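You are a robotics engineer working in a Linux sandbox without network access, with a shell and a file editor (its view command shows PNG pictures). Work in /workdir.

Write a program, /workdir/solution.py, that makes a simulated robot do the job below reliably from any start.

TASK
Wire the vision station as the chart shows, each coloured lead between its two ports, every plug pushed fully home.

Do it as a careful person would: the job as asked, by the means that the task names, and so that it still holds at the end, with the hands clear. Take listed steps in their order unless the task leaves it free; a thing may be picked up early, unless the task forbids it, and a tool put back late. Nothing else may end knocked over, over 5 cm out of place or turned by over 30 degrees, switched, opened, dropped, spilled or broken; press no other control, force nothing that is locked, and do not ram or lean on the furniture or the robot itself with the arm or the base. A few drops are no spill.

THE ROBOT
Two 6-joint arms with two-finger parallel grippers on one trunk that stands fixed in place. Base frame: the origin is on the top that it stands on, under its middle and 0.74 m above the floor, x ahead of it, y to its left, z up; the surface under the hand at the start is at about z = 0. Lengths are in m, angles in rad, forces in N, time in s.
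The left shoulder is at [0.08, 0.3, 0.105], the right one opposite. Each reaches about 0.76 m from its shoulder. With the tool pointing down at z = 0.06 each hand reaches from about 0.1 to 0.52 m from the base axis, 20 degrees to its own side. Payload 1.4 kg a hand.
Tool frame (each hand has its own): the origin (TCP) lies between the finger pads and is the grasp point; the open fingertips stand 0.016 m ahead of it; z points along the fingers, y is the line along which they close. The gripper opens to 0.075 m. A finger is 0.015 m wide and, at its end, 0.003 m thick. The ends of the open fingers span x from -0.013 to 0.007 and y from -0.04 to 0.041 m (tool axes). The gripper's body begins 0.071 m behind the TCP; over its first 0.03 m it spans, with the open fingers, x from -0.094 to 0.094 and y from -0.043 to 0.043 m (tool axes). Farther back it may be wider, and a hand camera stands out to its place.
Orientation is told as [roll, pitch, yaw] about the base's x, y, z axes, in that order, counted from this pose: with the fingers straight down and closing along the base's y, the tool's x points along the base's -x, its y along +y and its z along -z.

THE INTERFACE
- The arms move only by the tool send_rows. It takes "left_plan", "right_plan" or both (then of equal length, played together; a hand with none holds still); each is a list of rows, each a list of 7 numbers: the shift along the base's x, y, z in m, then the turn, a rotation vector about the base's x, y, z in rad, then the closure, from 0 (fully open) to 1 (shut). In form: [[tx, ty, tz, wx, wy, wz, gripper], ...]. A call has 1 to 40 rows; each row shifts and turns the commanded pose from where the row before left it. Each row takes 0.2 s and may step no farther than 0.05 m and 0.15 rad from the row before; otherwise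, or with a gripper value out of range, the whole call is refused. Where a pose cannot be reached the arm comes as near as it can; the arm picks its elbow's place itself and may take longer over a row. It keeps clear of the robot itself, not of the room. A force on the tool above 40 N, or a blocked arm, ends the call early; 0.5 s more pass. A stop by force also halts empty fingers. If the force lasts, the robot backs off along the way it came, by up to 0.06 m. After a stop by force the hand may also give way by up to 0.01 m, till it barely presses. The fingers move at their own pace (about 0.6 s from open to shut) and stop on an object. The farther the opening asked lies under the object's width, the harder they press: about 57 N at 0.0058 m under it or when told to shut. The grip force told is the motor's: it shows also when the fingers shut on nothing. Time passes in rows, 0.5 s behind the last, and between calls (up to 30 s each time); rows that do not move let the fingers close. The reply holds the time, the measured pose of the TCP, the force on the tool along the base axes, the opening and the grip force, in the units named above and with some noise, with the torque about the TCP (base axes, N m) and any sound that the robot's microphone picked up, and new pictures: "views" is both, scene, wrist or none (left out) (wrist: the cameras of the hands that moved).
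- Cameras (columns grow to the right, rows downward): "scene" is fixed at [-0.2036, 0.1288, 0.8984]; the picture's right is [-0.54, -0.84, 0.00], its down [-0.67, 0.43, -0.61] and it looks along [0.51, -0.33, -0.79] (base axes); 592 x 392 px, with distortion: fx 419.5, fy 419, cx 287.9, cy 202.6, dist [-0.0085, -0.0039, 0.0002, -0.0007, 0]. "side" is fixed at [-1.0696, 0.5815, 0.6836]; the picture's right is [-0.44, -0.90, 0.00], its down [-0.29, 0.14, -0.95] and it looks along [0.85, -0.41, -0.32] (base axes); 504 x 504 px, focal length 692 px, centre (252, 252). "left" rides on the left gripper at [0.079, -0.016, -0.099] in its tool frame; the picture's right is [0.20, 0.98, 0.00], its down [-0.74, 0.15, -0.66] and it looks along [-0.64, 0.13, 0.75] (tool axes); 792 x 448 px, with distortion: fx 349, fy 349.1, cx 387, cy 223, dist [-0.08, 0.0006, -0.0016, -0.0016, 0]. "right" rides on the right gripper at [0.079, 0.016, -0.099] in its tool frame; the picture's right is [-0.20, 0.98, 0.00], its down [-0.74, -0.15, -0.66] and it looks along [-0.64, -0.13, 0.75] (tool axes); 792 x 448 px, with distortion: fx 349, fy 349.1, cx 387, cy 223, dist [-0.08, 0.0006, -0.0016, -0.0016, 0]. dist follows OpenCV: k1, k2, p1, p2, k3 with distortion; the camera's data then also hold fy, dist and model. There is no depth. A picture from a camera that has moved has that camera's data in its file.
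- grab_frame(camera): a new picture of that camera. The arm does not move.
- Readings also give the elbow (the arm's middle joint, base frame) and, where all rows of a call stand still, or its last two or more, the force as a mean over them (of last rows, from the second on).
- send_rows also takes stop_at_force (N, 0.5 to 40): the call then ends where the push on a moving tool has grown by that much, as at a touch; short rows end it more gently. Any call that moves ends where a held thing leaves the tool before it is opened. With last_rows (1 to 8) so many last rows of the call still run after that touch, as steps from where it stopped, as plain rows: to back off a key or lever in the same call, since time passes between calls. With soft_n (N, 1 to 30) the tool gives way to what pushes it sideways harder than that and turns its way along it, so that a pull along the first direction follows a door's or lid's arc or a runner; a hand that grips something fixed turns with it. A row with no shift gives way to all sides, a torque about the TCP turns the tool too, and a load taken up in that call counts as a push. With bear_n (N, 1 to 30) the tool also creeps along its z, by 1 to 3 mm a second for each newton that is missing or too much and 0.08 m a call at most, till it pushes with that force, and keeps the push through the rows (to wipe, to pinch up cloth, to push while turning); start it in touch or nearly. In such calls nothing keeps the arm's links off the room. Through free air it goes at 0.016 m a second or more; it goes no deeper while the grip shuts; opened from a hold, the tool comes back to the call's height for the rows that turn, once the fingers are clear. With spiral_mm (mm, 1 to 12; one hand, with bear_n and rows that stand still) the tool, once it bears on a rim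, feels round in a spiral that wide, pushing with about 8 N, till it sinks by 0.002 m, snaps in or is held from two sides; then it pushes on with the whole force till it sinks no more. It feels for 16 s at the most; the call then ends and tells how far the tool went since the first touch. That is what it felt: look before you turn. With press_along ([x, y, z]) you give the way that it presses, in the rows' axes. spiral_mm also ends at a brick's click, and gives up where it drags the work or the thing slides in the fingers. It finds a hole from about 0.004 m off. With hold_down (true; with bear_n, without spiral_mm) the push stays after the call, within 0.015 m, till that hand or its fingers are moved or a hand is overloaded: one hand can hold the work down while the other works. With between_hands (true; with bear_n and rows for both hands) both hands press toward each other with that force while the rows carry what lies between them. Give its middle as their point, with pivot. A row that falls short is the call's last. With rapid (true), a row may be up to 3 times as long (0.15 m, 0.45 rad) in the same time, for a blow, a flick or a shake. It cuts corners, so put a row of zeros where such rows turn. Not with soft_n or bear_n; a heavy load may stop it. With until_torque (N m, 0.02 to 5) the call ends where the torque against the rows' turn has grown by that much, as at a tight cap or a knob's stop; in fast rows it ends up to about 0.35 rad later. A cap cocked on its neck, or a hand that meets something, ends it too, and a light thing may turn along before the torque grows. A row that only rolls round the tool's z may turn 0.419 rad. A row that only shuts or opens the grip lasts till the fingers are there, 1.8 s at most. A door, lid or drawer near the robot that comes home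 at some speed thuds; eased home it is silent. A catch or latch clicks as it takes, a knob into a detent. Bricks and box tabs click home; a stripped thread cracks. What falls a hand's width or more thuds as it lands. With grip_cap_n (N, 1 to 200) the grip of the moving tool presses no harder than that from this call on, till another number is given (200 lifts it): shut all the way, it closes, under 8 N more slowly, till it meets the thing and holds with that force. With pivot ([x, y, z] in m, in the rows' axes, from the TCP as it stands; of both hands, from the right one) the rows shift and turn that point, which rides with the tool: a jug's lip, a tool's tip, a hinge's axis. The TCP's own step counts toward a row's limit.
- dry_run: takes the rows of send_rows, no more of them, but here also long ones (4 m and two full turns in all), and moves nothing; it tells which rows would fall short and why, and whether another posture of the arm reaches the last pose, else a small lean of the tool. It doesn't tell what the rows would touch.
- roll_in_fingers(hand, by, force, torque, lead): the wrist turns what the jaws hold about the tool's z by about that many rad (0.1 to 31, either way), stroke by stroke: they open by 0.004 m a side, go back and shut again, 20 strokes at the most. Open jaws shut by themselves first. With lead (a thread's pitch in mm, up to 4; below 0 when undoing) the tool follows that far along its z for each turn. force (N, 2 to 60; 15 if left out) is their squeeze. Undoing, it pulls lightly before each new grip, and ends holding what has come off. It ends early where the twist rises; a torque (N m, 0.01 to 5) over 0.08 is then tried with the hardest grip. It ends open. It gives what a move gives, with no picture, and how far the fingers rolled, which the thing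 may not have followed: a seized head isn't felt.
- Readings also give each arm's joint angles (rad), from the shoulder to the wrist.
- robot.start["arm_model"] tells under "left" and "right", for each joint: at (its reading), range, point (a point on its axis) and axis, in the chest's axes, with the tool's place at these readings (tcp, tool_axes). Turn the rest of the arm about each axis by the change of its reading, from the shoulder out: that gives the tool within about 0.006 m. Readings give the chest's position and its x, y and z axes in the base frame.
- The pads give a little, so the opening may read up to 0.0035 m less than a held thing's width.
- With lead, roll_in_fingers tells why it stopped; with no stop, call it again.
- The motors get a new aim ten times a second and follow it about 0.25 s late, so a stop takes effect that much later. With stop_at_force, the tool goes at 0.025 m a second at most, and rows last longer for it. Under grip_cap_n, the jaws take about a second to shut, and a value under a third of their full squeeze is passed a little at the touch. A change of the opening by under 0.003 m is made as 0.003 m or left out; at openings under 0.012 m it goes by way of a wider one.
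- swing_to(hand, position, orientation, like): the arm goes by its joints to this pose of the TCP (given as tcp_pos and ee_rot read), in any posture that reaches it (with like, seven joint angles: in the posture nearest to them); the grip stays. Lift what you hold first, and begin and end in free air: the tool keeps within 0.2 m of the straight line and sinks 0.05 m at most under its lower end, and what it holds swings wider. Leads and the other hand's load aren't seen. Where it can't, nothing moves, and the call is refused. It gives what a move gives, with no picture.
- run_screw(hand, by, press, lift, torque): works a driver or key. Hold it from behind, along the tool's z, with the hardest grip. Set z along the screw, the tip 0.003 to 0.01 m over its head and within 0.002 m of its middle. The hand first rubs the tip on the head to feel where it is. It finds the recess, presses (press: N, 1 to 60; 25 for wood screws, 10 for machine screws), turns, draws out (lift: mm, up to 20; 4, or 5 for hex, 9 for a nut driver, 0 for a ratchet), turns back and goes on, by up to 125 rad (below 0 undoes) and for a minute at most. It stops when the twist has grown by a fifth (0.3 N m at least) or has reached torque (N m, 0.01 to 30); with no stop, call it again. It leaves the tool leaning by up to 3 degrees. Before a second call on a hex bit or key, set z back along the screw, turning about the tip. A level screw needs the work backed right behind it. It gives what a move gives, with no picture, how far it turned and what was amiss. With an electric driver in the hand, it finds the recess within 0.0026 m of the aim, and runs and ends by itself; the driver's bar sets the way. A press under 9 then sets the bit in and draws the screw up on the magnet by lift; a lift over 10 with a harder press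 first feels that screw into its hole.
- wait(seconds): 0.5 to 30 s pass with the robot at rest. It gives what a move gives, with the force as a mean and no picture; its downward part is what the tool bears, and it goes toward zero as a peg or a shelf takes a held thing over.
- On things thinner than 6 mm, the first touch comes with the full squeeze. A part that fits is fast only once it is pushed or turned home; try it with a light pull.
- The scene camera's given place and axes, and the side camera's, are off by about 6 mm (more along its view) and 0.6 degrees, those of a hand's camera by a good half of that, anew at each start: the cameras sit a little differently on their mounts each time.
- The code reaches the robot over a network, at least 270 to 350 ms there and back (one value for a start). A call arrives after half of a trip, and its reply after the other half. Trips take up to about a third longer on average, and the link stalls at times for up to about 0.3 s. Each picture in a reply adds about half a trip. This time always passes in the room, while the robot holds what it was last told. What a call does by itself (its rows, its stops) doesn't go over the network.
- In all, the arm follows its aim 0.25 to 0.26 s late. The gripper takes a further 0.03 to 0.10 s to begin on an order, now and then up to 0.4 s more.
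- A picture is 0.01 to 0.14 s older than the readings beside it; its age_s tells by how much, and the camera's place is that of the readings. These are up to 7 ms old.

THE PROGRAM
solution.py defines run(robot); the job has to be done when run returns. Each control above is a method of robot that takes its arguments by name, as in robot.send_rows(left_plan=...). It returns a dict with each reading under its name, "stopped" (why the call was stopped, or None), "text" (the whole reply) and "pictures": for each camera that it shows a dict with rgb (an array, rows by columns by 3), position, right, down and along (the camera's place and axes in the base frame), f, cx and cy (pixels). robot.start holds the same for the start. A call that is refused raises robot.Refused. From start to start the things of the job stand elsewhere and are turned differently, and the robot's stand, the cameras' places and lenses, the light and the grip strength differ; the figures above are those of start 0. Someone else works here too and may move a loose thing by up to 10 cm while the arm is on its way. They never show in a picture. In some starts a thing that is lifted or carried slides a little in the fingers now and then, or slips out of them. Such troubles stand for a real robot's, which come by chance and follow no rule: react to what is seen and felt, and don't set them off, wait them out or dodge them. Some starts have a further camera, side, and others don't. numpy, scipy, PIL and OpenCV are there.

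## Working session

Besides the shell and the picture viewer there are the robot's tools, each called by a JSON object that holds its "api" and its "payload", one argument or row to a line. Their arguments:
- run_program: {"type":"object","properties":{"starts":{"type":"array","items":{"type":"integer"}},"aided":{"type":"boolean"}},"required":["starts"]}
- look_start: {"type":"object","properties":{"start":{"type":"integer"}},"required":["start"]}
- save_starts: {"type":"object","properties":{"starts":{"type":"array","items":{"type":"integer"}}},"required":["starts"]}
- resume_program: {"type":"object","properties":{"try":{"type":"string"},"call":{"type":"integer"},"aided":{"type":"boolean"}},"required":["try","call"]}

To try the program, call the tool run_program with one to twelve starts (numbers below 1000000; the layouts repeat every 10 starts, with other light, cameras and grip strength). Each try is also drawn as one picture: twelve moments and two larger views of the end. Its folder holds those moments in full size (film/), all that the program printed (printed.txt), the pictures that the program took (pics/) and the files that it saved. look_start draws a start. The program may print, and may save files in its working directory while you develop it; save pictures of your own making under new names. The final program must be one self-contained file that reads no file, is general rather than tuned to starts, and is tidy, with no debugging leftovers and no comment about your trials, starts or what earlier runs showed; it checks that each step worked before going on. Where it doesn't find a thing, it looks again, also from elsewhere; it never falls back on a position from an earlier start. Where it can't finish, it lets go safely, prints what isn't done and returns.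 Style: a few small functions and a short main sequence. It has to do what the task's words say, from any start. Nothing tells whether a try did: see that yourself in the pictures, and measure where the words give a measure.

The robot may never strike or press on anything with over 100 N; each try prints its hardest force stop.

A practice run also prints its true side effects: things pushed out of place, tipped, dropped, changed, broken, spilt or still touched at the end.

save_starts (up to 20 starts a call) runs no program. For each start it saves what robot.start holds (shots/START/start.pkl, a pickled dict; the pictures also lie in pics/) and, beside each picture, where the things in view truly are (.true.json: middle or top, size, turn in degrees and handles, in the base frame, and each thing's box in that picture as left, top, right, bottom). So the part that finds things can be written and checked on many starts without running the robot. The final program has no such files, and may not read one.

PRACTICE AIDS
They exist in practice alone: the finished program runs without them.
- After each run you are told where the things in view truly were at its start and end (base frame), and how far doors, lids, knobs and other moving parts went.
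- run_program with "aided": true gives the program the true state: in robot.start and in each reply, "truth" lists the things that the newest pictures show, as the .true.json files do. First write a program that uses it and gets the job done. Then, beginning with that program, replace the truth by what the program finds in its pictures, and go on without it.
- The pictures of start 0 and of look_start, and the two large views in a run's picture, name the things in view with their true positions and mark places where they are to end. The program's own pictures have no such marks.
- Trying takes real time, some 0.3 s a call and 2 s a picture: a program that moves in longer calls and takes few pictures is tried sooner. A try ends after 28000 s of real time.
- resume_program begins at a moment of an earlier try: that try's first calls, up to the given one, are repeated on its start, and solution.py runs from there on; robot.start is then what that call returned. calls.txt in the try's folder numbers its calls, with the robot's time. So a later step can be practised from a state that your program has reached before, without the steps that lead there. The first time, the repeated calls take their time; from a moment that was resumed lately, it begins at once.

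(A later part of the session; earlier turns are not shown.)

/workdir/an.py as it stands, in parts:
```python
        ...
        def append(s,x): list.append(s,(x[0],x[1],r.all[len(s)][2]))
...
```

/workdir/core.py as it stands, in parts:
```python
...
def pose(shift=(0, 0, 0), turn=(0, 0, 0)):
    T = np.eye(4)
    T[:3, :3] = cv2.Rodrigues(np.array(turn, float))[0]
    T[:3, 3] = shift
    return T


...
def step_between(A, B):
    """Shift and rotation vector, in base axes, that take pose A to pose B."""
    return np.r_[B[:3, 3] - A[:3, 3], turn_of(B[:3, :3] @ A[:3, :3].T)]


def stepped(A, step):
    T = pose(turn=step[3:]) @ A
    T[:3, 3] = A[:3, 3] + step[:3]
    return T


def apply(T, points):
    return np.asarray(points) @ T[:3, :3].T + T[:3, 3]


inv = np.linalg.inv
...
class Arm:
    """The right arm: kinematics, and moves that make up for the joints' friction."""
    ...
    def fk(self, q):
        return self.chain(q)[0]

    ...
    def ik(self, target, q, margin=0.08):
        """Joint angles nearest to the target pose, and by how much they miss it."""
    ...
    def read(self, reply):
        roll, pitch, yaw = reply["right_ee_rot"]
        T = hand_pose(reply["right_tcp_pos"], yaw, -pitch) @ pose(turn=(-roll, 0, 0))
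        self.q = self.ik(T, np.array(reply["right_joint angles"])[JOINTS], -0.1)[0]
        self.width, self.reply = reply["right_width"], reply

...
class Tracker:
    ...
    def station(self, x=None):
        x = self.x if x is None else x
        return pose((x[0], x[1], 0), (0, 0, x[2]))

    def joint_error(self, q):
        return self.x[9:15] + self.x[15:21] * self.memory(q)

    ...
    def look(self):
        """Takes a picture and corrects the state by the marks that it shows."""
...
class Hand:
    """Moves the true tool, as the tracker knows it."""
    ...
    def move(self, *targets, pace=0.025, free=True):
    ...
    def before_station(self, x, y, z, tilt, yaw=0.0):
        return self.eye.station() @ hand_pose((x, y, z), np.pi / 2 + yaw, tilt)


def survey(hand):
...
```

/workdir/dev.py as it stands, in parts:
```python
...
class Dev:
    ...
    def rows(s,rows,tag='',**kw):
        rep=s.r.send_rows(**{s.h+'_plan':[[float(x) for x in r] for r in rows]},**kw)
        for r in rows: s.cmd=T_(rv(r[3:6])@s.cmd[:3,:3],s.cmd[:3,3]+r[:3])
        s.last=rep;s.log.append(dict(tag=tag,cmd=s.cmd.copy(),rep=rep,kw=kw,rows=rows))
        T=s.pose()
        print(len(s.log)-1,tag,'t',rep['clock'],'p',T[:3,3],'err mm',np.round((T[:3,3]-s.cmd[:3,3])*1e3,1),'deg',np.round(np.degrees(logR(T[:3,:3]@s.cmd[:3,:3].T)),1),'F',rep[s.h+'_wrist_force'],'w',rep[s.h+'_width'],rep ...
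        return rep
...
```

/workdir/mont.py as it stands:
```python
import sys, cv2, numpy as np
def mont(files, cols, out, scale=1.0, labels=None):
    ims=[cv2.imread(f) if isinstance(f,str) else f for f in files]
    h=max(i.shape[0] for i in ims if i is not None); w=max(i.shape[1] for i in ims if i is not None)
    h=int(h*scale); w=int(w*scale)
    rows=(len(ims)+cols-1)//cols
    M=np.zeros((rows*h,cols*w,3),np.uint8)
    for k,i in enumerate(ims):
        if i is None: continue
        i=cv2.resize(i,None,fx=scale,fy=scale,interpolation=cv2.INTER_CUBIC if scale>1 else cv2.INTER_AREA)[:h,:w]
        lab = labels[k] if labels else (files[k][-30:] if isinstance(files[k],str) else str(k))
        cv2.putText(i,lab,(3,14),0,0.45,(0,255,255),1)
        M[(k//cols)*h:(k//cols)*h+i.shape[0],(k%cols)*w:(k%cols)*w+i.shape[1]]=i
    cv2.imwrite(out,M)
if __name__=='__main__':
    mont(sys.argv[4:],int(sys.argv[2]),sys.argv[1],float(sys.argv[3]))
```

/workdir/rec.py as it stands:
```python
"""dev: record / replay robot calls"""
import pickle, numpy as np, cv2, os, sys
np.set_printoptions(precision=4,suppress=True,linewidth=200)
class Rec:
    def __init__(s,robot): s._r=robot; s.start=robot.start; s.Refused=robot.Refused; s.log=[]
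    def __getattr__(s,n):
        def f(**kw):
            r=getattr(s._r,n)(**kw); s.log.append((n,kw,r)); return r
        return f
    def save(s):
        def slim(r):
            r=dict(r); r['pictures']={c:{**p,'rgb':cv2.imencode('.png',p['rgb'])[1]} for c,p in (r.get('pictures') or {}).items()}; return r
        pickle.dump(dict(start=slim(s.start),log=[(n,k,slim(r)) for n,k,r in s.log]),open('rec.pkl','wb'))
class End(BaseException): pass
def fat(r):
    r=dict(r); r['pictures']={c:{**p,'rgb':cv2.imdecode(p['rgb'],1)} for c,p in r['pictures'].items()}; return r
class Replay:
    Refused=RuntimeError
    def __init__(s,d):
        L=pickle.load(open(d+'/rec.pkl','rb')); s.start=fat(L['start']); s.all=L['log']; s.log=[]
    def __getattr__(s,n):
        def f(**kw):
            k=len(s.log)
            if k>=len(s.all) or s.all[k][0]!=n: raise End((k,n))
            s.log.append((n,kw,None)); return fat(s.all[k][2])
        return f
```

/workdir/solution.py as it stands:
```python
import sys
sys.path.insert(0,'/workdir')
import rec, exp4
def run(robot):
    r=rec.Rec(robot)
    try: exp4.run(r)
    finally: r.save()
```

{"api": "run_program", "payload": {
  "starts": [2,3,5,6,7,8,9],
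  "aided": true
}}

```text
start 2: the program ran to its end; ended at 31 s after 20 calls; force stops 0; side effects: none; picture: runs/007_start2/film.png
truly, at the start (base frame, m): green lead middle [0.224, -0.207, 0.004]; green plug middle [0.333, -0.186, 0.008], turned -33.0 degrees; green plug middle [0.198, -0.1, 0.008], turned -33.0 degrees; red lead middle [0.164, 0.115, 0.004]; red plug middle [0.269, 0.146, 0.008], turned -27.0 degrees; red plug middle [0.126, 0.218, 0.008], turned -27.0 degrees; yellow lead middle [0.505, -0.475, 0.004]; yellow plug middle [0.55, -0.375, 0.008], turned -72.0 degrees; blue lead middle [0.423, -0.334, 0.004]; blue plug middle [0.389, -0.231, 0.008], turned -29.0 degrees; blue plug middle [0.529, -0.308, 0.008], turned -29.0 degrees; wiring chart middle [0.555, 0.022, 0.191], turned -53.0 degrees; leaflet middle [0.821, 0.284, 0.133], turned 135.0 degrees
truly, at the end (base frame, m): green lead middle [0.224, -0.207, 0.004]; green plug middle [0.333, -0.186, 0.008], turned -33.0 degrees; green plug middle [0.198, -0.1, 0.008], turned -33.0 degrees; red lead middle [0.164, 0.115, 0.004]; red plug middle [0.269, 0.146, 0.008], turned -27.0 degrees; red plug middle [0.126, 0.218, 0.008], turned -27.0 degrees; yellow lead middle [0.505, -0.475, 0.004]; yellow plug middle [0.55, -0.375, 0.008], turned -72.0 degrees; blue lead middle [0.423, -0.334, 0.004]; blue plug middle [0.389, -0.231, 0.008], turned -29.0 degrees; blue plug middle [0.529, -0.308, 0.008], turned -29.0 degrees; wiring chart middle [0.555, 0.022, 0.191], turned -53.0 degrees; leaflet middle [0.821, 0.284, 0.133], turned 135.0 degrees
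ST [np.float64(0.4242), np.float64(-0.1276), np.float64(-0.7777)] 40
12
19
21

start 3: the program ran to its end; ended at 35 s after 22 calls; force stops 0; side effects: none; picture: runs/007_start3/film.png
truly, at the start (base frame, m): green lead middle [0.212, -0.193, 0.004]; green plug middle [0.316, -0.156, 0.008], turned -24.0 degrees; green plug middle [0.17, -0.09, 0.008], turned -24.0 degrees; red lead middle [0.121, -0.018, 0.004]; red plug middle [0.23, -0.004, 0.008], turned -36.0 degrees; red plug middle [0.1, 0.09, 0.008], turned -36.0 degrees; yellow lead middle [0.53, -0.427, 0.004]; yellow plug middle [0.553, -0.32, 0.008], turned -59.0 degrees; yellow plug middle [0.635, -0.457, 0.008], turned -59.0 degrees; blue lead middle [0.344, -0.285, 0.004]; blue plug middle [0.391, -0.187, 0.008], turned -73.0 degrees; blue plug middle [0.438, -0.34, 0.008], turned -73.0 degrees; wiring chart middle [0.598, -0.039, 0.191], turned -46.0 degrees; leaflet middle [0.821, 0.284, 0.133], turned 135.0 degrees
truly, at the end (base frame, m): green lead middle [0.212, -0.193, 0.004]; green plug middle [0.316, -0.156, 0.008], turned -24.0 degrees; green plug middle [0.17, -0.09, 0.008], turned -24.0 degrees; red lead middle [0.121, -0.018, 0.004]; red plug middle [0.23, -0.004, 0.008], turned -36.0 degrees; red plug middle [0.1, 0.09, 0.008], turned -36.0 degrees; yellow lead middle [0.53, -0.427, 0.004]; yellow plug middle [0.553, -0.32, 0.008], turned -59.0 degrees; yellow plug middle [0.635, -0.457, 0.008], turned -59.0 degrees; blue lead middle [0.344, -0.285, 0.004]; blue plug middle [0.391, -0.187, 0.008], turned -73.0 degrees; blue plug middle [0.438, -0.34, 0.008], turned -73.0 degrees; wiring chart middle [0.598, -0.039, 0.191], turned -46.0 degrees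; leaflet middle [0.821, 0.284, 0.133], turned 135.0 degrees
ST [np.float64(0.3853), np.float64(-0.1269), np.float64(-0.7756)] 40
15
21
22

start 5: the program ran to its end; ended at 31 s after 20 calls; force stops 0; side effects: none; picture: runs/007_start5/film.png
truly, at the start (base frame, m): green lead middle [0.148, -0.064, 0.005]; green plug middle [0.259, -0.059, 0.008], turned -43.0 degrees; green plug middle [0.14, 0.044, 0.008], turned -44.0 degrees; red lead middle [0.109, 0.015, 0.004]; red plug middle [0.217, 0.0, 0.008], turned -50.0 degrees; red plug middle [0.116, 0.124, 0.008], turned -51.0 degrees; yellow lead middle [0.619, -0.356, 0.004]; yellow plug middle [0.572, -0.257, 0.008], turned -22.0 degrees; yellow plug middle [0.721, -0.316, 0.008], turned -22.0 degrees; blue lead middle [0.321, -0.268, 0.004]; blue plug middle [0.307, -0.16, 0.008], turned -40.0 degrees; blue plug middle [0.43, -0.262, 0.008], turned -40.0 degrees; wiring chart middle [0.533, 0.083, 0.191], turned -52.0 degrees
truly, at the end (base frame, m): green lead middle [0.148, -0.064, 0.005]; green plug middle [0.259, -0.059, 0.008], turned -43.0 degrees; green plug middle [0.14, 0.044, 0.008], turned -44.0 degrees; red lead middle [0.109, 0.015, 0.004]; red plug middle [0.217, 0.0, 0.008], turned -50.0 degrees; red plug middle [0.116, 0.124, 0.008], turned -51.0 degrees; yellow lead middle [0.619, -0.356, 0.004]; yellow plug middle [0.572, -0.257, 0.008], turned -22.0 degrees; yellow plug middle [0.721, -0.316, 0.008], turned -22.0 degrees; blue lead middle [0.321, -0.268, 0.004]; blue plug middle [0.307, -0.16, 0.008], turned -40.0 degrees; blue plug middle [0.43, -0.262, 0.008], turned -40.0 degrees; wiring chart middle [0.533, 0.083, 0.191], turned -52.0 degrees
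ST [np.float64(0.3342), np.float64(-0.0578), np.float64(-0.7761)] 40
14
21
23

start 6: the program ran to its end; ended at 30 s after 20 calls; force stops 0; side effects: none; picture: runs/007_start6/film.png
truly, at the start (base frame, m): green lead middle [0.129, -0.108, 0.005]; green plug middle [0.235, -0.101, 0.008], turned -36.0 degrees; green plug middle [0.115, 0.006, 0.008], turned -36.0 degrees; red lead middle [-0.012, 0.105, 0.004]; red plug middle [0.095, 0.124, 0.008], turned -33.0 degrees; red plug middle [-0.039, 0.211, 0.008], turned -33.0 degrees; yellow lead middle [0.493, -0.385, 0.004]; yellow plug middle [0.493, -0.276, 0.008], turned -47.0 degrees; yellow plug middle [0.602, -0.392, 0.008], turned -47.0 degrees; blue lead middle [0.204, -0.158, 0.004]; blue plug middle [0.193, -0.05, 0.008], turned -40.0 degrees; blue plug middle [0.314, -0.154, 0.008], turned -42.0 degrees; wiring chart middle [0.547, 0.082, 0.191], turned -46.0 degrees
truly, at the end (base frame, m): green lead middle [0.129, -0.108, 0.005]; green plug middle [0.235, -0.101, 0.008], turned -36.0 degrees; green plug middle [0.115, 0.006, 0.008], turned -36.0 degrees; red lead middle [-0.012, 0.105, 0.004]; red plug middle [0.095, 0.124, 0.008], turned -33.0 degrees; red plug middle [-0.039, 0.211, 0.008], turned -33.0 degrees; yellow lead middle [0.493, -0.385, 0.004]; yellow plug middle [0.493, -0.276, 0.008], turned -47.0 degrees; yellow plug middle [0.602, -0.392, 0.008], turned -47.0 degrees; blue lead middle [0.204, -0.158, 0.004]; blue plug middle [0.193, -0.05, 0.008], turned -40.0 degrees; blue plug middle [0.314, -0.154, 0.008], turned -42.0 degrees; wiring chart middle [0.547, 0.082, 0.191], turned -46.0 degrees
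ST [np.float64(0.3483), np.float64(-0.0594), np.float64(-0.7793)] 40
15
22
24

start 7: the program ran to its end; ended at 31 s after 20 calls; force stops 0; side effects: none; picture: runs/007_start7/film.png
truly, at the start (base frame, m): green lead middle [0.209, -0.2, 0.004]; green plug middle [0.321, -0.212, 0.008], turned -51.0 degrees; green plug middle [0.214, -0.091, 0.008], turned -50.0 degrees; red lead middle [0.119, 0.059, 0.004]; red plug middle [0.221, 0.018, 0.008], turned -65.0 degrees; red plug middle [0.153, 0.163, 0.008], turned -65.0 degrees; yellow lead middle [0.626, -0.468, 0.004]; yellow plug middle [0.598, -0.362, 0.008], turned -32.0 degrees; yellow plug middle [0.734, -0.447, 0.008], turned -32.0 degrees; blue lead middle [0.342, -0.254, 0.004]; blue plug middle [0.359, -0.146, 0.008], turned -56.0 degrees; blue plug middle [0.449, -0.278, 0.008], turned -56.0 degrees; wiring chart middle [0.579, -0.023, 0.191], turned -45.0 degrees; leaflet middle [0.821, 0.284, 0.133], turned 135.0 degrees
truly, at the end (base frame, m): green lead middle [0.209, -0.2, 0.004]; green plug middle [0.321, -0.212, 0.008], turned -51.0 degrees; green plug middle [0.214, -0.091, 0.008], turned -50.0 degrees; red lead middle [0.119, 0.059, 0.004]; red plug middle [0.221, 0.018, 0.008], turned -65.0 degrees; red plug middle [0.153, 0.163, 0.008], turned -65.0 degrees; yellow lead middle [0.626, -0.468, 0.004]; yellow plug middle [0.598, -0.362, 0.008], turned -32.0 degrees; yellow plug middle [0.734, -0.447, 0.008], turned -32.0 degrees; blue lead middle [0.342, -0.254, 0.004]; blue plug middle [0.359, -0.146, 0.008], turned -56.0 degrees; blue plug middle [0.449, -0.278, 0.008], turned -56.0 degrees; wiring chart middle [0.579, -0.023, 0.191], turned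 -45.0 degrees; leaflet middle [0.821, 0.284, 0.133], turned 135.0 degrees
ST [np.float64(0.4249), np.float64(-0.1274), np.float64(-0.7836)] 40
7
21
21

start 8: the program ran to its end; ended at 30 s after 20 calls; force stops 0; side effects: none; picture: runs/007_start8/film.png
truly, at the start (base frame, m): green lead middle [0.227, -0.185, 0.004]; green plug middle [0.336, -0.163, 0.008], turned -32.0 degrees; green plug middle [0.2, -0.078, 0.008], turned -32.0 degrees; red lead middle [0.177, 0.105, 0.004]; red plug middle [0.286, 0.143, 0.008], turned -22.0 degrees; red plug middle [0.137, 0.201, 0.008], turned -21.0 degrees; yellow lead middle [0.514, -0.467, 0.004]; yellow plug middle [0.566, -0.37, 0.008], turned -75.0 degrees; yellow plug middle [0.607, -0.525, 0.008], turned -75.0 degrees; blue lead middle [0.356, -0.305, 0.004]; blue plug middle [0.365, -0.196, 0.008], turned -52.0 degrees; blue plug middle [0.464, -0.322, 0.008], turned -52.0 degrees; wiring chart middle [0.654, -0.021, 0.191], turned -48.0 degrees; leaflet middle [0.821, 0.284, 0.133], turned 135.0 degrees
truly, at the end (base frame, m): green lead middle [0.227, -0.185, 0.004]; green plug middle [0.336, -0.163, 0.008], turned -32.0 degrees; green plug middle [0.2, -0.078, 0.008], turned -32.0 degrees; red lead middle [0.177, 0.105, 0.004]; red plug middle [0.286, 0.143, 0.008], turned -22.0 degrees; red plug middle [0.137, 0.201, 0.008], turned -21.0 degrees; yellow lead middle [0.514, -0.467, 0.004]; yellow plug middle [0.566, -0.37, 0.008], turned -75.0 degrees; yellow plug middle [0.607, -0.525, 0.008], turned -75.0 degrees; blue lead middle [0.356, -0.305, 0.004]; blue plug middle [0.365, -0.196, 0.008], turned -52.0 degrees; blue plug middle [0.464, -0.322, 0.008], turned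 -52.0 degrees; wiring chart middle [0.654, -0.021, 0.191], turned -48.0 degrees; leaflet middle [0.821, 0.284, 0.133], turned 135.0 degrees
ST [np.float64(0.3899), np.float64(-0.1339), np.float64(-0.7943)] 40
13
22
20

start 9: the program ran to its end; ended at 32 s after 20 calls; force stops 0; side effects: none; picture: runs/007_start9/film.png
truly, at the start (base frame, m): green lead middle [0.234, -0.172, 0.004]; green plug middle [0.343, -0.153, 0.008], turned -34.0 degrees; green plug middle [0.21, -0.064, 0.008], turned -34.0 degrees; red lead middle [0.187, -0.066, 0.004]; red plug middle [0.296, -0.055, 0.008], turned -37.0 degrees; red plug middle [0.168, 0.042, 0.008], turned -37.0 degrees; yellow lead middle [0.445, -0.524, 0.004]; yellow plug middle [0.392, -0.428, 0.008], turned -18.0 degrees; yellow plug middle [0.544, -0.478, 0.008], turned -18.0 degrees; blue lead middle [0.366, -0.315, 0.004]; blue plug middle [0.392, -0.21, 0.008], turned -61.0 degrees; blue plug middle [0.469, -0.35, 0.008], turned -61.0 degrees; wiring chart middle [0.543, 0.051, 0.191], turned -45.0 degrees; leaflet middle [0.821, 0.284, 0.133], turned 135.0 degrees
truly, at the end (base frame, m): green lead middle [0.234, -0.172, 0.004]; green plug middle [0.343, -0.153, 0.008], turned -34.0 degrees; green plug middle [0.21, -0.064, 0.008], turned -34.0 degrees; red lead middle [0.187, -0.066, 0.004]; red plug middle [0.296, -0.055, 0.008], turned -37.0 degrees; red plug middle [0.168, 0.042, 0.008], turned -37.0 degrees; yellow lead middle [0.445, -0.524, 0.004]; yellow plug middle [0.392, -0.428, 0.008], turned -18.0 degrees; yellow plug middle [0.544, -0.478, 0.008], turned -18.0 degrees; blue lead middle [0.366, -0.315, 0.004]; blue plug middle [0.392, -0.21, 0.008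], turned -61.0 degrees; blue plug middle [0.469, -0.35, 0.008], turned -61.0 degrees; wiring chart middle [0.543, 0.051, 0.191], turned -45.0 degrees; leaflet middle [0.821, 0.284, 0.133], turned 135.0 degrees
ST [np.float64(0.4066), np.float64(-0.133), np.float64(-0.7908)] 40
11
23
23
```

```bash
cd /workdir && cat > tmp/maps.py <<'EOF'
import sys; sys.path.insert(0,'/workdir')
from an import *
import json,glob
ST={0:(0.401,-0.133,-0.788),1:(0.401,-0.132,-0.785),4:(0.336,-0.064,-0.785),2:(.4242,-.1276,-.7777),3:(.3853,-.1269,-.7756),5:(.3342,-.0578,-.7761),6:(.3483,-.0594,-.7793),7:(.4249,-.1274,-.7836),8:(.3899,-.1339,-.7943),9:(.4066,-.133,-.7908)}
COL=dict(red=(0,0,255),green=(0,160,0),blue=(255,0,0),yellow=(0,190,220))
ims=[]
for s in range(10):
    S=pose((ST[s][0]+0.003,ST[s][1]+0.002,0),(0,0,-np.pi/4)); im=np.full((380,760,3),255,np.uint8)
    def px(p,st=False):
        q=np.array(p,float) if st else apply(inv(S),list(p[:2])+[0]); return (int(380+q[0]*620),int(130-q[1]*620))
    for a,b in ((-.265,-.207),(-.189,-.131),(-.109,.109),(.131,.189),(.207,.265)): cv2.rectangle(im,px((a,0),1),px((b,0.07),1),(90,90,90),-1)
    for c,r in (((0,0),.045),((.06,-.3),.05),((.06,.3),.05)): cv2.circle(im,px(c),int(r*620),(0,0,0),2)
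    for r in (.46,.58,.63): cv2.circle(im,px((.06,-.3)),int(r*620),(200,200,200),1)
    cv2.circle(im,px((.4,.3)),25,(200,0,200),1)
    seen=set()
    for f in glob.glob(f'shots/{s}/pics/*.true.json')+glob.glob(f'shots/{s+10}/pics/*.true.json'):
        for t in json.load(open(f))['things']:
            k=(t['name'],tuple(t['centre']))
            if k in seen: continue
            seen.add(k); n=t['name'].split(); c=np.array(t['centre'])
            if n[-1]=='plug':
                a=np.radians(t['yaw']+90); d=np.array([np.cos(a),np.sin(a),0])
                cv2.line(im,px(c-d*.02),px(c+d*.018),COL[n[0]],9); cv2.line(im,px(c),px(c+d*.028),(0,0,0),1)
            elif n[-1]=='lead': cv2.polylines(im,[np.array([px(p) for p in t['corners']])],False,COL[n[0]],1)
            else:
                a=np.radians(t['yaw']); R=np.array([[np.cos(a),np.sin(a)],[-np.sin(a),np.cos(a)]])
                cv2.polylines(im,[np.array([px(c[:2]+np.array(g)*np.array(t['size'][:2])/2@R) for g in ((1,1),(1,-1),(-1,-1),(-1,1))])],True,(120,120,120),1)
    ims.append(im)
mont(ims,2,'tmp/m.png')
EOF
python3 tmp/maps.py
```

```text
(no output)
```

View /workdir/tmp/m.png

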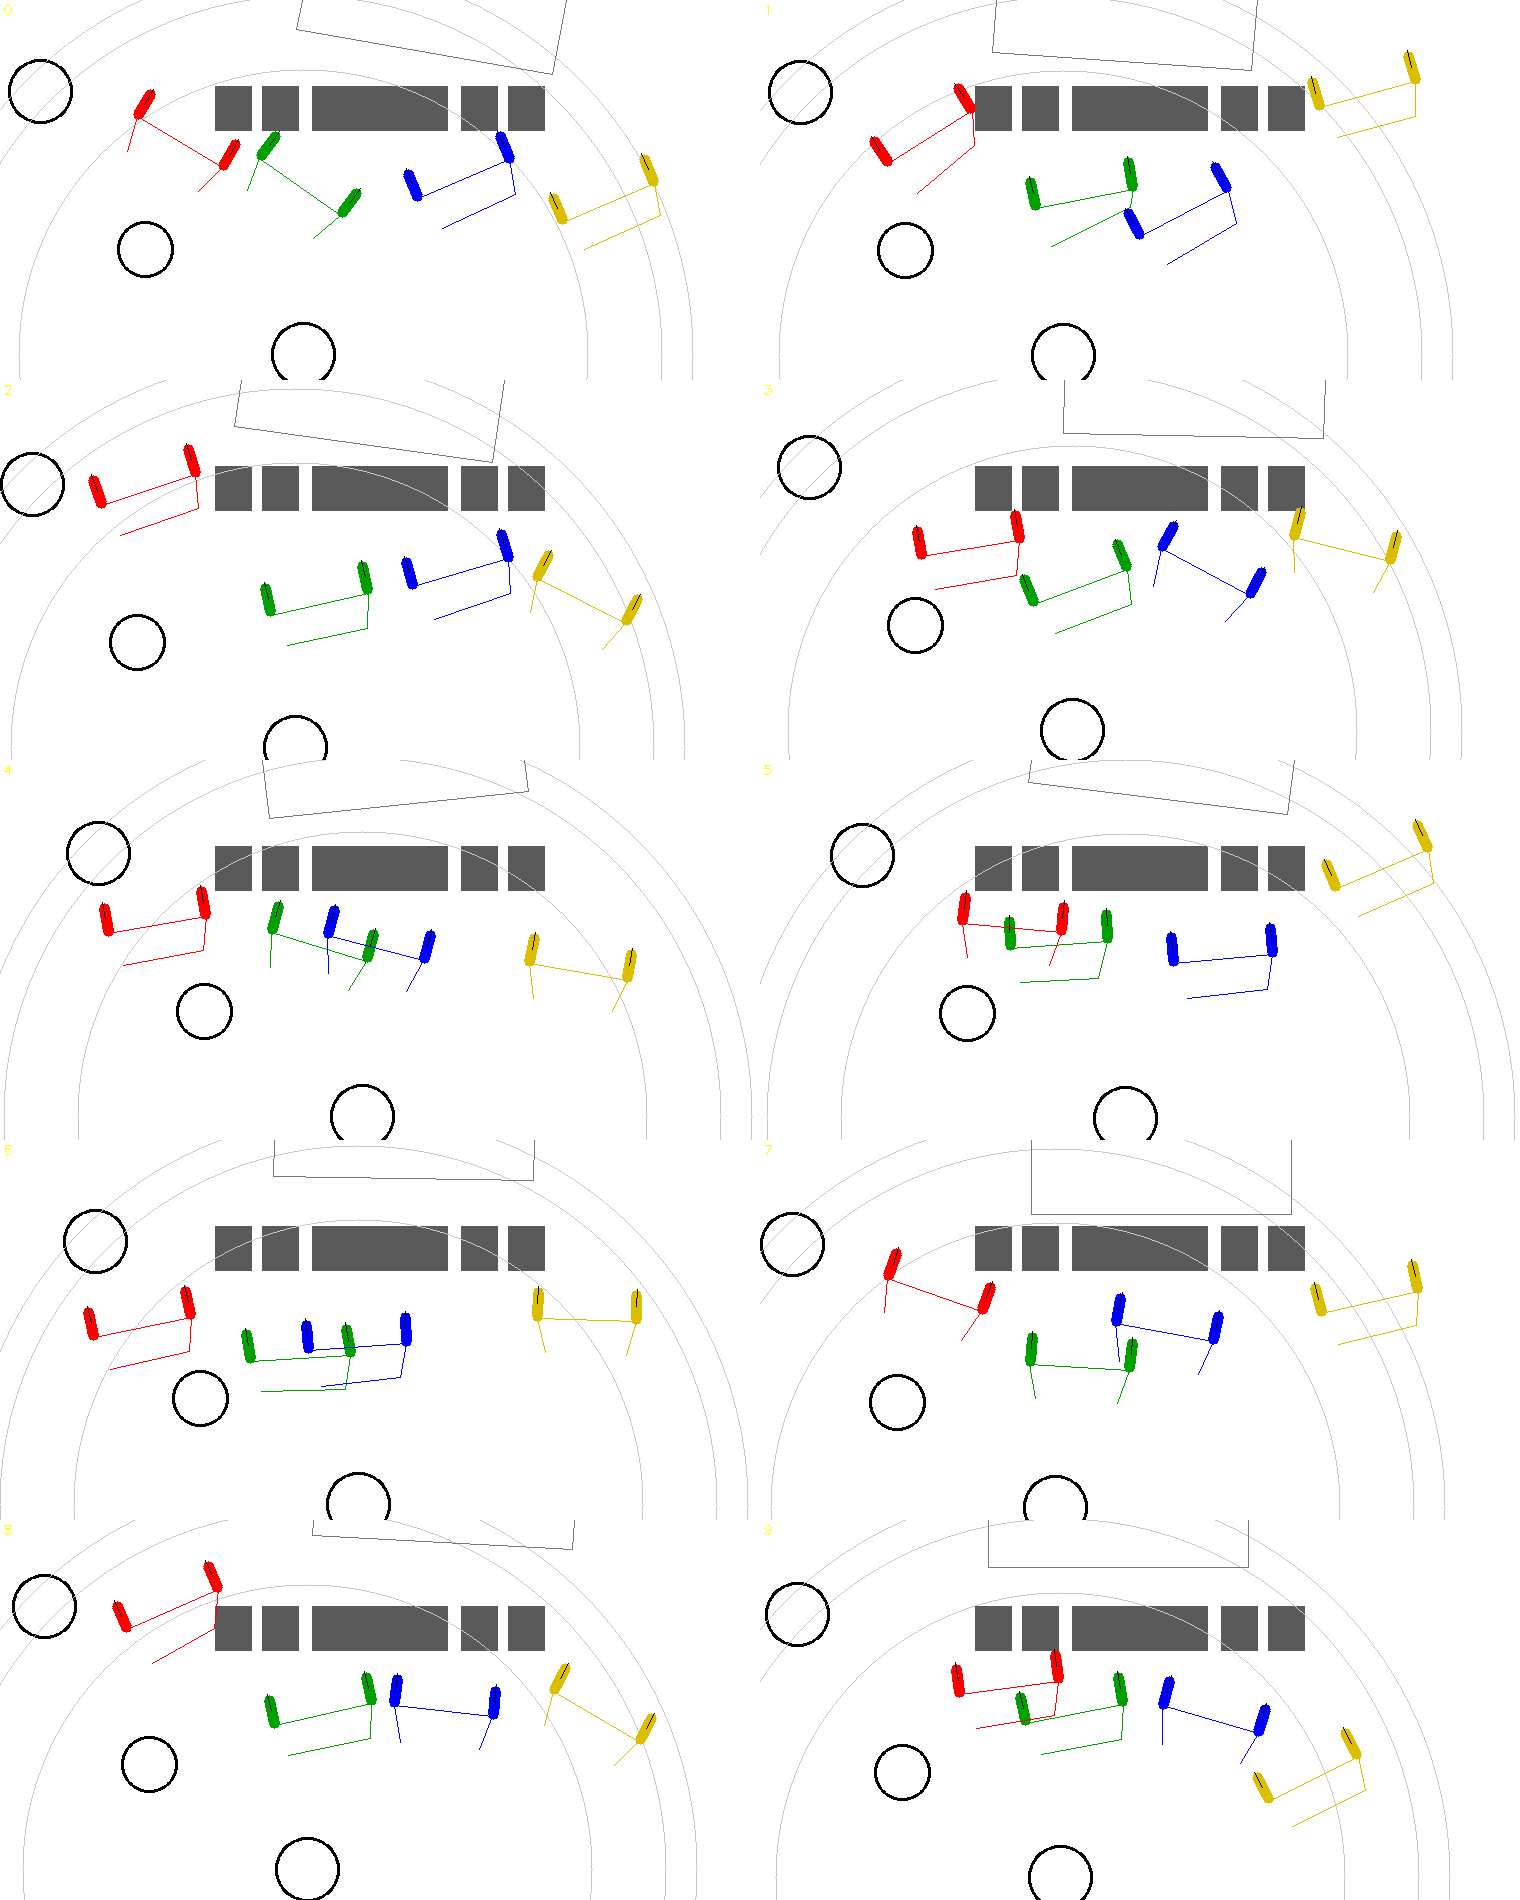

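```bash
cd /workdir && ls shots/*/pics/000_side.png; python3 mont.py tmp/m.png 3 1.1 $(ls shots/*/pics/000_side.png | head -6)
```

```text
shots/0/pics/000_side.png
shots/1/pics/000_side.png
shots/10/pics/000_side.png
shots/11/pics/000_side.png
shots/12/pics/000_side.png
shots/13/pics/000_side.png
shots/14/pics/000_side.png
shots/15/pics/000_side.png
shots/16/pics/000_side.png
shots/17/pics/000_side.png
shots/18/pics/000_side.png
shots/19/pics/000_side.png
shots/2/pics/000_side.png
shots/3/pics/000_side.png
shots/4/pics/000_side.png
shots/5/pics/000_side.png
shots/6/pics/000_side.png
shots/7/pics/000_side.png
shots/8/pics/000_side.png
shots/9/pics/000_side.png
```

View /workdir/tmp/m.png

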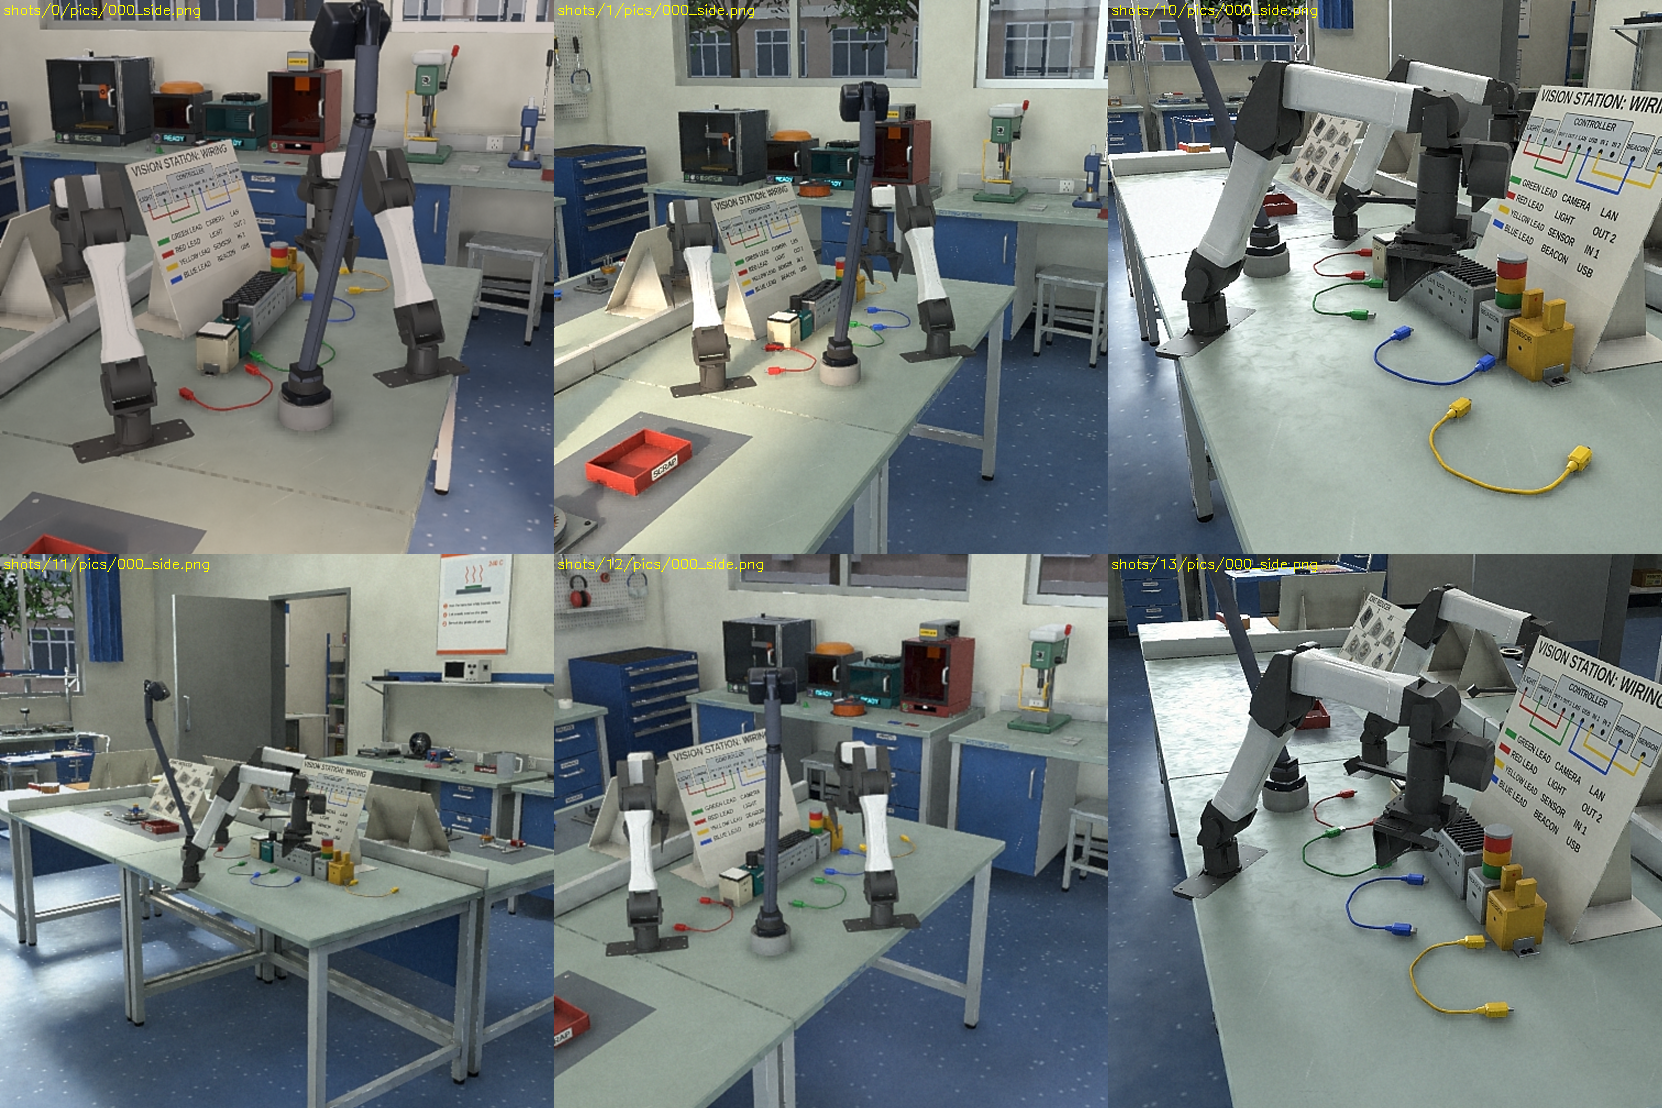

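```bash
cd /workdir && cat > tmp/a3.py <<'EOF'
import sys; sys.path.insert(0,'/workdir')
from an import *
r=rec.Replay(sys.argv[1])
arm=Arm(r); C=arm.fk(arm.q); q0=arm.q; c0=arm.q
np.set_printoptions(precision=1,formatter=dict(float=lambda x:'%6.1f'%x))
for k,(n,kw,rep) in enumerate(r.all[:int(sys.argv[3])]):
    if n=='send_rows':
        for row in kw['right_plan']: C=stepped(C,np.array(row[:6]))
        arm.read(rep); c=arm.ik(C,arm.q)[0]
        if k>=int(sys.argv[2]): print(k,len(kw['right_plan']),'dc',(c-c0)*1e3,'dq',(arm.q-q0)*1e3,'c-q',(c-arm.q)*1e3)
        q0=arm.q;c0=c
EOF
python3 tmp/a3.py runs/006_start0 14 46
```

```text
14 8 dc [ 367.5  -92.8    9.6  577.2  637.7  171.7] dq [ 358.9  -90.3   -6.9  577.2  622.3  165.3] c-q [   5.1    5.7    8.5    5.7   10.4    4.0]
16 8 dc [-153.6  -39.9  423.9 -605.5 -546.6 -476.6] dq [-143.6  -47.2  422.9 -589.9 -528.5 -467.2] c-q [  -4.9   13.0    9.5  -10.0   -7.7   -5.5]
17 3 dc [  -0.0    0.0   -0.0    0.0   -0.0   -0.0] dq [   0.2    0.9    2.6   -0.2    1.0    0.4] c-q [  -5.1   12.1    6.9   -9.8   -8.7   -5.9]
19 5 dc [  -1.9   51.0   89.9 -139.4   20.8   22.9] dq [  -1.6   52.8   88.9 -141.5    6.2   17.9] c-q [  -5.4   10.3    7.9   -7.7    5.9   -1.0]
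20 3 dc [   3.7   14.7   18.5  -32.6  -17.3  -11.9] dq [   1.5   10.4   23.4  -37.3   -3.3   -5.3] c-q [  -3.2   14.5    3.0   -3.0   -8.2   -7.5]
21 5 dc [   0.0   -0.0    0.0   -0.0   -0.0    0.0] dq [   0.3   -1.4    1.3   -1.6    0.7    0.5] c-q [  -3.5   15.9    1.6   -1.4   -8.9   -8.0]
22 5 dc [  -5.0  -74.9 -105.0  162.2    8.1   -0.5] dq [  -4.5  -46.6  -85.3  145.6    1.0   -6.1] c-q [  -4.0  -12.3  -18.0   15.3   -1.8   -2.4]
23 7 dc [ 261.0  -93.2  140.8 -344.0  286.9  655.2] dq [ 257.8  -92.7  114.0 -316.0  285.3  647.5] c-q [  -0.7  -12.8    8.9  -12.7   -0.2    5.3]
25 4 dc [  43.8   53.2  -62.7   26.7   60.8   33.1] dq [  40.8   30.2  -36.9    5.0   53.5   36.1] c-q [   2.3   10.2  -16.9    9.0    7.1    2.3]
26 2 dc [   1.2    1.5   -2.1  -22.1    3.7   -8.1] dq [   2.4    4.6   -7.3   -3.6    6.0   -3.4] c-q [   1.1    7.2  -11.8   -9.4    4.8   -2.4]
27 2 dc [  -3.8  -21.9   24.1   21.5  -14.7    7.0] dq [  -2.7   -3.0    4.6    2.3   -0.9    2.3] c-q [  -0.1  -11.8    7.7    9.7   -8.9    2.4]
28 2 dc [   3.4   10.4  -10.8  -10.3    7.1   -6.5] dq [   5.2    1.3   -0.5   -0.6    4.8    1.7] c-q [  -1.9   -2.7   -2.5    0.0   -6.7   -5.7]
30 3 dc [  10.9   36.1  -36.6   11.6   16.6   12.8] dq [   6.3   23.1  -24.1    5.4    3.6    6.1] c-q [   2.7   10.3  -15.0    6.2    6.3    1.0]
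31 2 dc [   2.5    1.5   -1.3  -21.3    0.9   -7.0] dq [   2.9    2.0   -5.2   -3.5    1.9   -2.9] c-q [   2.3    9.8  -11.1  -11.6    5.2   -3.1]
32 2 dc [  -3.1  -10.3   22.8    9.3  -14.7    7.2] dq [  -2.8   -1.9    4.9   -0.2   -3.3    1.8] c-q [   2.0    1.5    6.8   -2.0   -6.2    2.3]
33 2 dc [   3.6   10.4  -21.0   -0.0   15.2   -2.7] dq [   3.5    2.3   -2.5    1.0    3.3   -0.6] c-q [   2.0    9.6  -11.6   -3.0    5.7    0.3]
35 3 dc [  10.0   43.0  -50.6   43.8    9.8   20.1] dq [   9.3   41.3  -47.9   30.0    7.3   16.1] c-q [   2.7   11.3  -14.3   10.8    8.1    4.2]
37 3 dc [ -11.6  -43.1   51.1  -53.5  -29.9  -23.2] dq [  -5.3  -20.3   29.2  -30.8  -10.5  -13.2] c-q [  -3.7  -11.6    7.6  -11.9  -11.3   -5.7]
38 2 dc [   7.7   -0.7    0.6   -1.1   -3.4   -2.0] dq [   4.6    0.2   -0.2   -0.4    0.9    1.4] c-q [  -0.6  -12.5    8.3  -12.6  -15.7   -9.1]
39 2 dc [  -8.1   -0.9    0.7   -0.8   -4.1   -2.9] dq [  -3.4   -0.4    1.2   -1.9   -3.1   -5.5] c-q [  -5.4  -13.0    7.8  -11.6  -16.6   -6.5]
40 2 dc [   2.8   -0.6  -10.6   21.3   -1.9    9.4] dq [  -0.5    0.2   -1.1    2.2  -10.4    0.9] c-q [  -2.1  -13.8   -1.7    7.5   -8.1    2.0]
42 2 dc [ -12.2   25.2   -0.9  -30.1  -13.4   -4.5] dq [  -1.4    0.7    1.5  -10.2    0.1    1.3] c-q [ -12.9   10.7   -4.1  -12.4  -21.6   -3.9]
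44 2 dc [   3.5    7.7  -17.5   21.2    7.9    8.0] dq [  -1.9   10.1  -12.5    8.1   -5.1    2.4] c-q [  -7.5    8.3   -9.2    0.7   -8.6    1.7]
```

```bash
cd /workdir && cat > tmp/a4.py <<'EOF'
import sys,pickle; sys.path.insert(0,'/workdir')
from an import *
ims=[]
for s,box in ((10,(190,40,440,290)),(13,(190,90,440,340)),(0,(220,260,340,400)),(13,(110,150,230,290))):
    im=cv2.imread(f'shots/{s}/pics/000_side.png')[box[1]:box[3],box[0]:box[2]]
    im=(255*(im/255)**0.55).astype(np.uint8); k=750/max(im.shape)
    ims.append(cv2.resize(im,None,fx=k,fy=k,interpolation=cv2.INTER_CUBIC))
mont(ims,2,'tmp/m.png')
EOF
python3 tmp/a4.py
cat > exp5.py <<'EOF'
from core import *
def run(robot):
    hand=Hand(robot);eye=hand.eye;arm=hand.arm
    survey(hand); print('ST',eye.x[:3].round(4),inv(eye.station())[:3,3])
    hand.move(hand.before_station(-0.1,-0.05,0.07,0.65))
    def dry(*Ts):
        C=arm.fk(arm.command); rows=[]
        for T in Ts:
            q=arm.ik(T,arm.q)[0]; T=arm.fk(q-eye.joint_error(q))
            rows.append([*map(float,step_between(C,T)),0.75]); C=T
        return robot.dry_run(right_plan=rows)
    for tilt in (0.65,0.4):
        for y in (-0.02,-0.03,-0.04,-0.05,-0.06,-0.08):
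            r=dry(hand.before_station(-0.236,-0.02,0.052,tilt),hand.before_station(-0.236,y,0.052,tilt)); print(tilt,y,r['text'][:400])
    print(r.keys())
    hand.move(hand.before_station(-0.15,-0.1,0.13,-0.1,-0.5)); eye.look()
    robot.send_rows(left_plan=[[-0.02,-0.02,0.0,0,-0.1,0,0]]*6+[[0,0,0,0,0,-0.14,0]]*12+[[0,0,0,0,0,0,0]],views='both')
EOF
sed -i 's/exp4/exp5/g' solution.py
```

```text
(no output)
```

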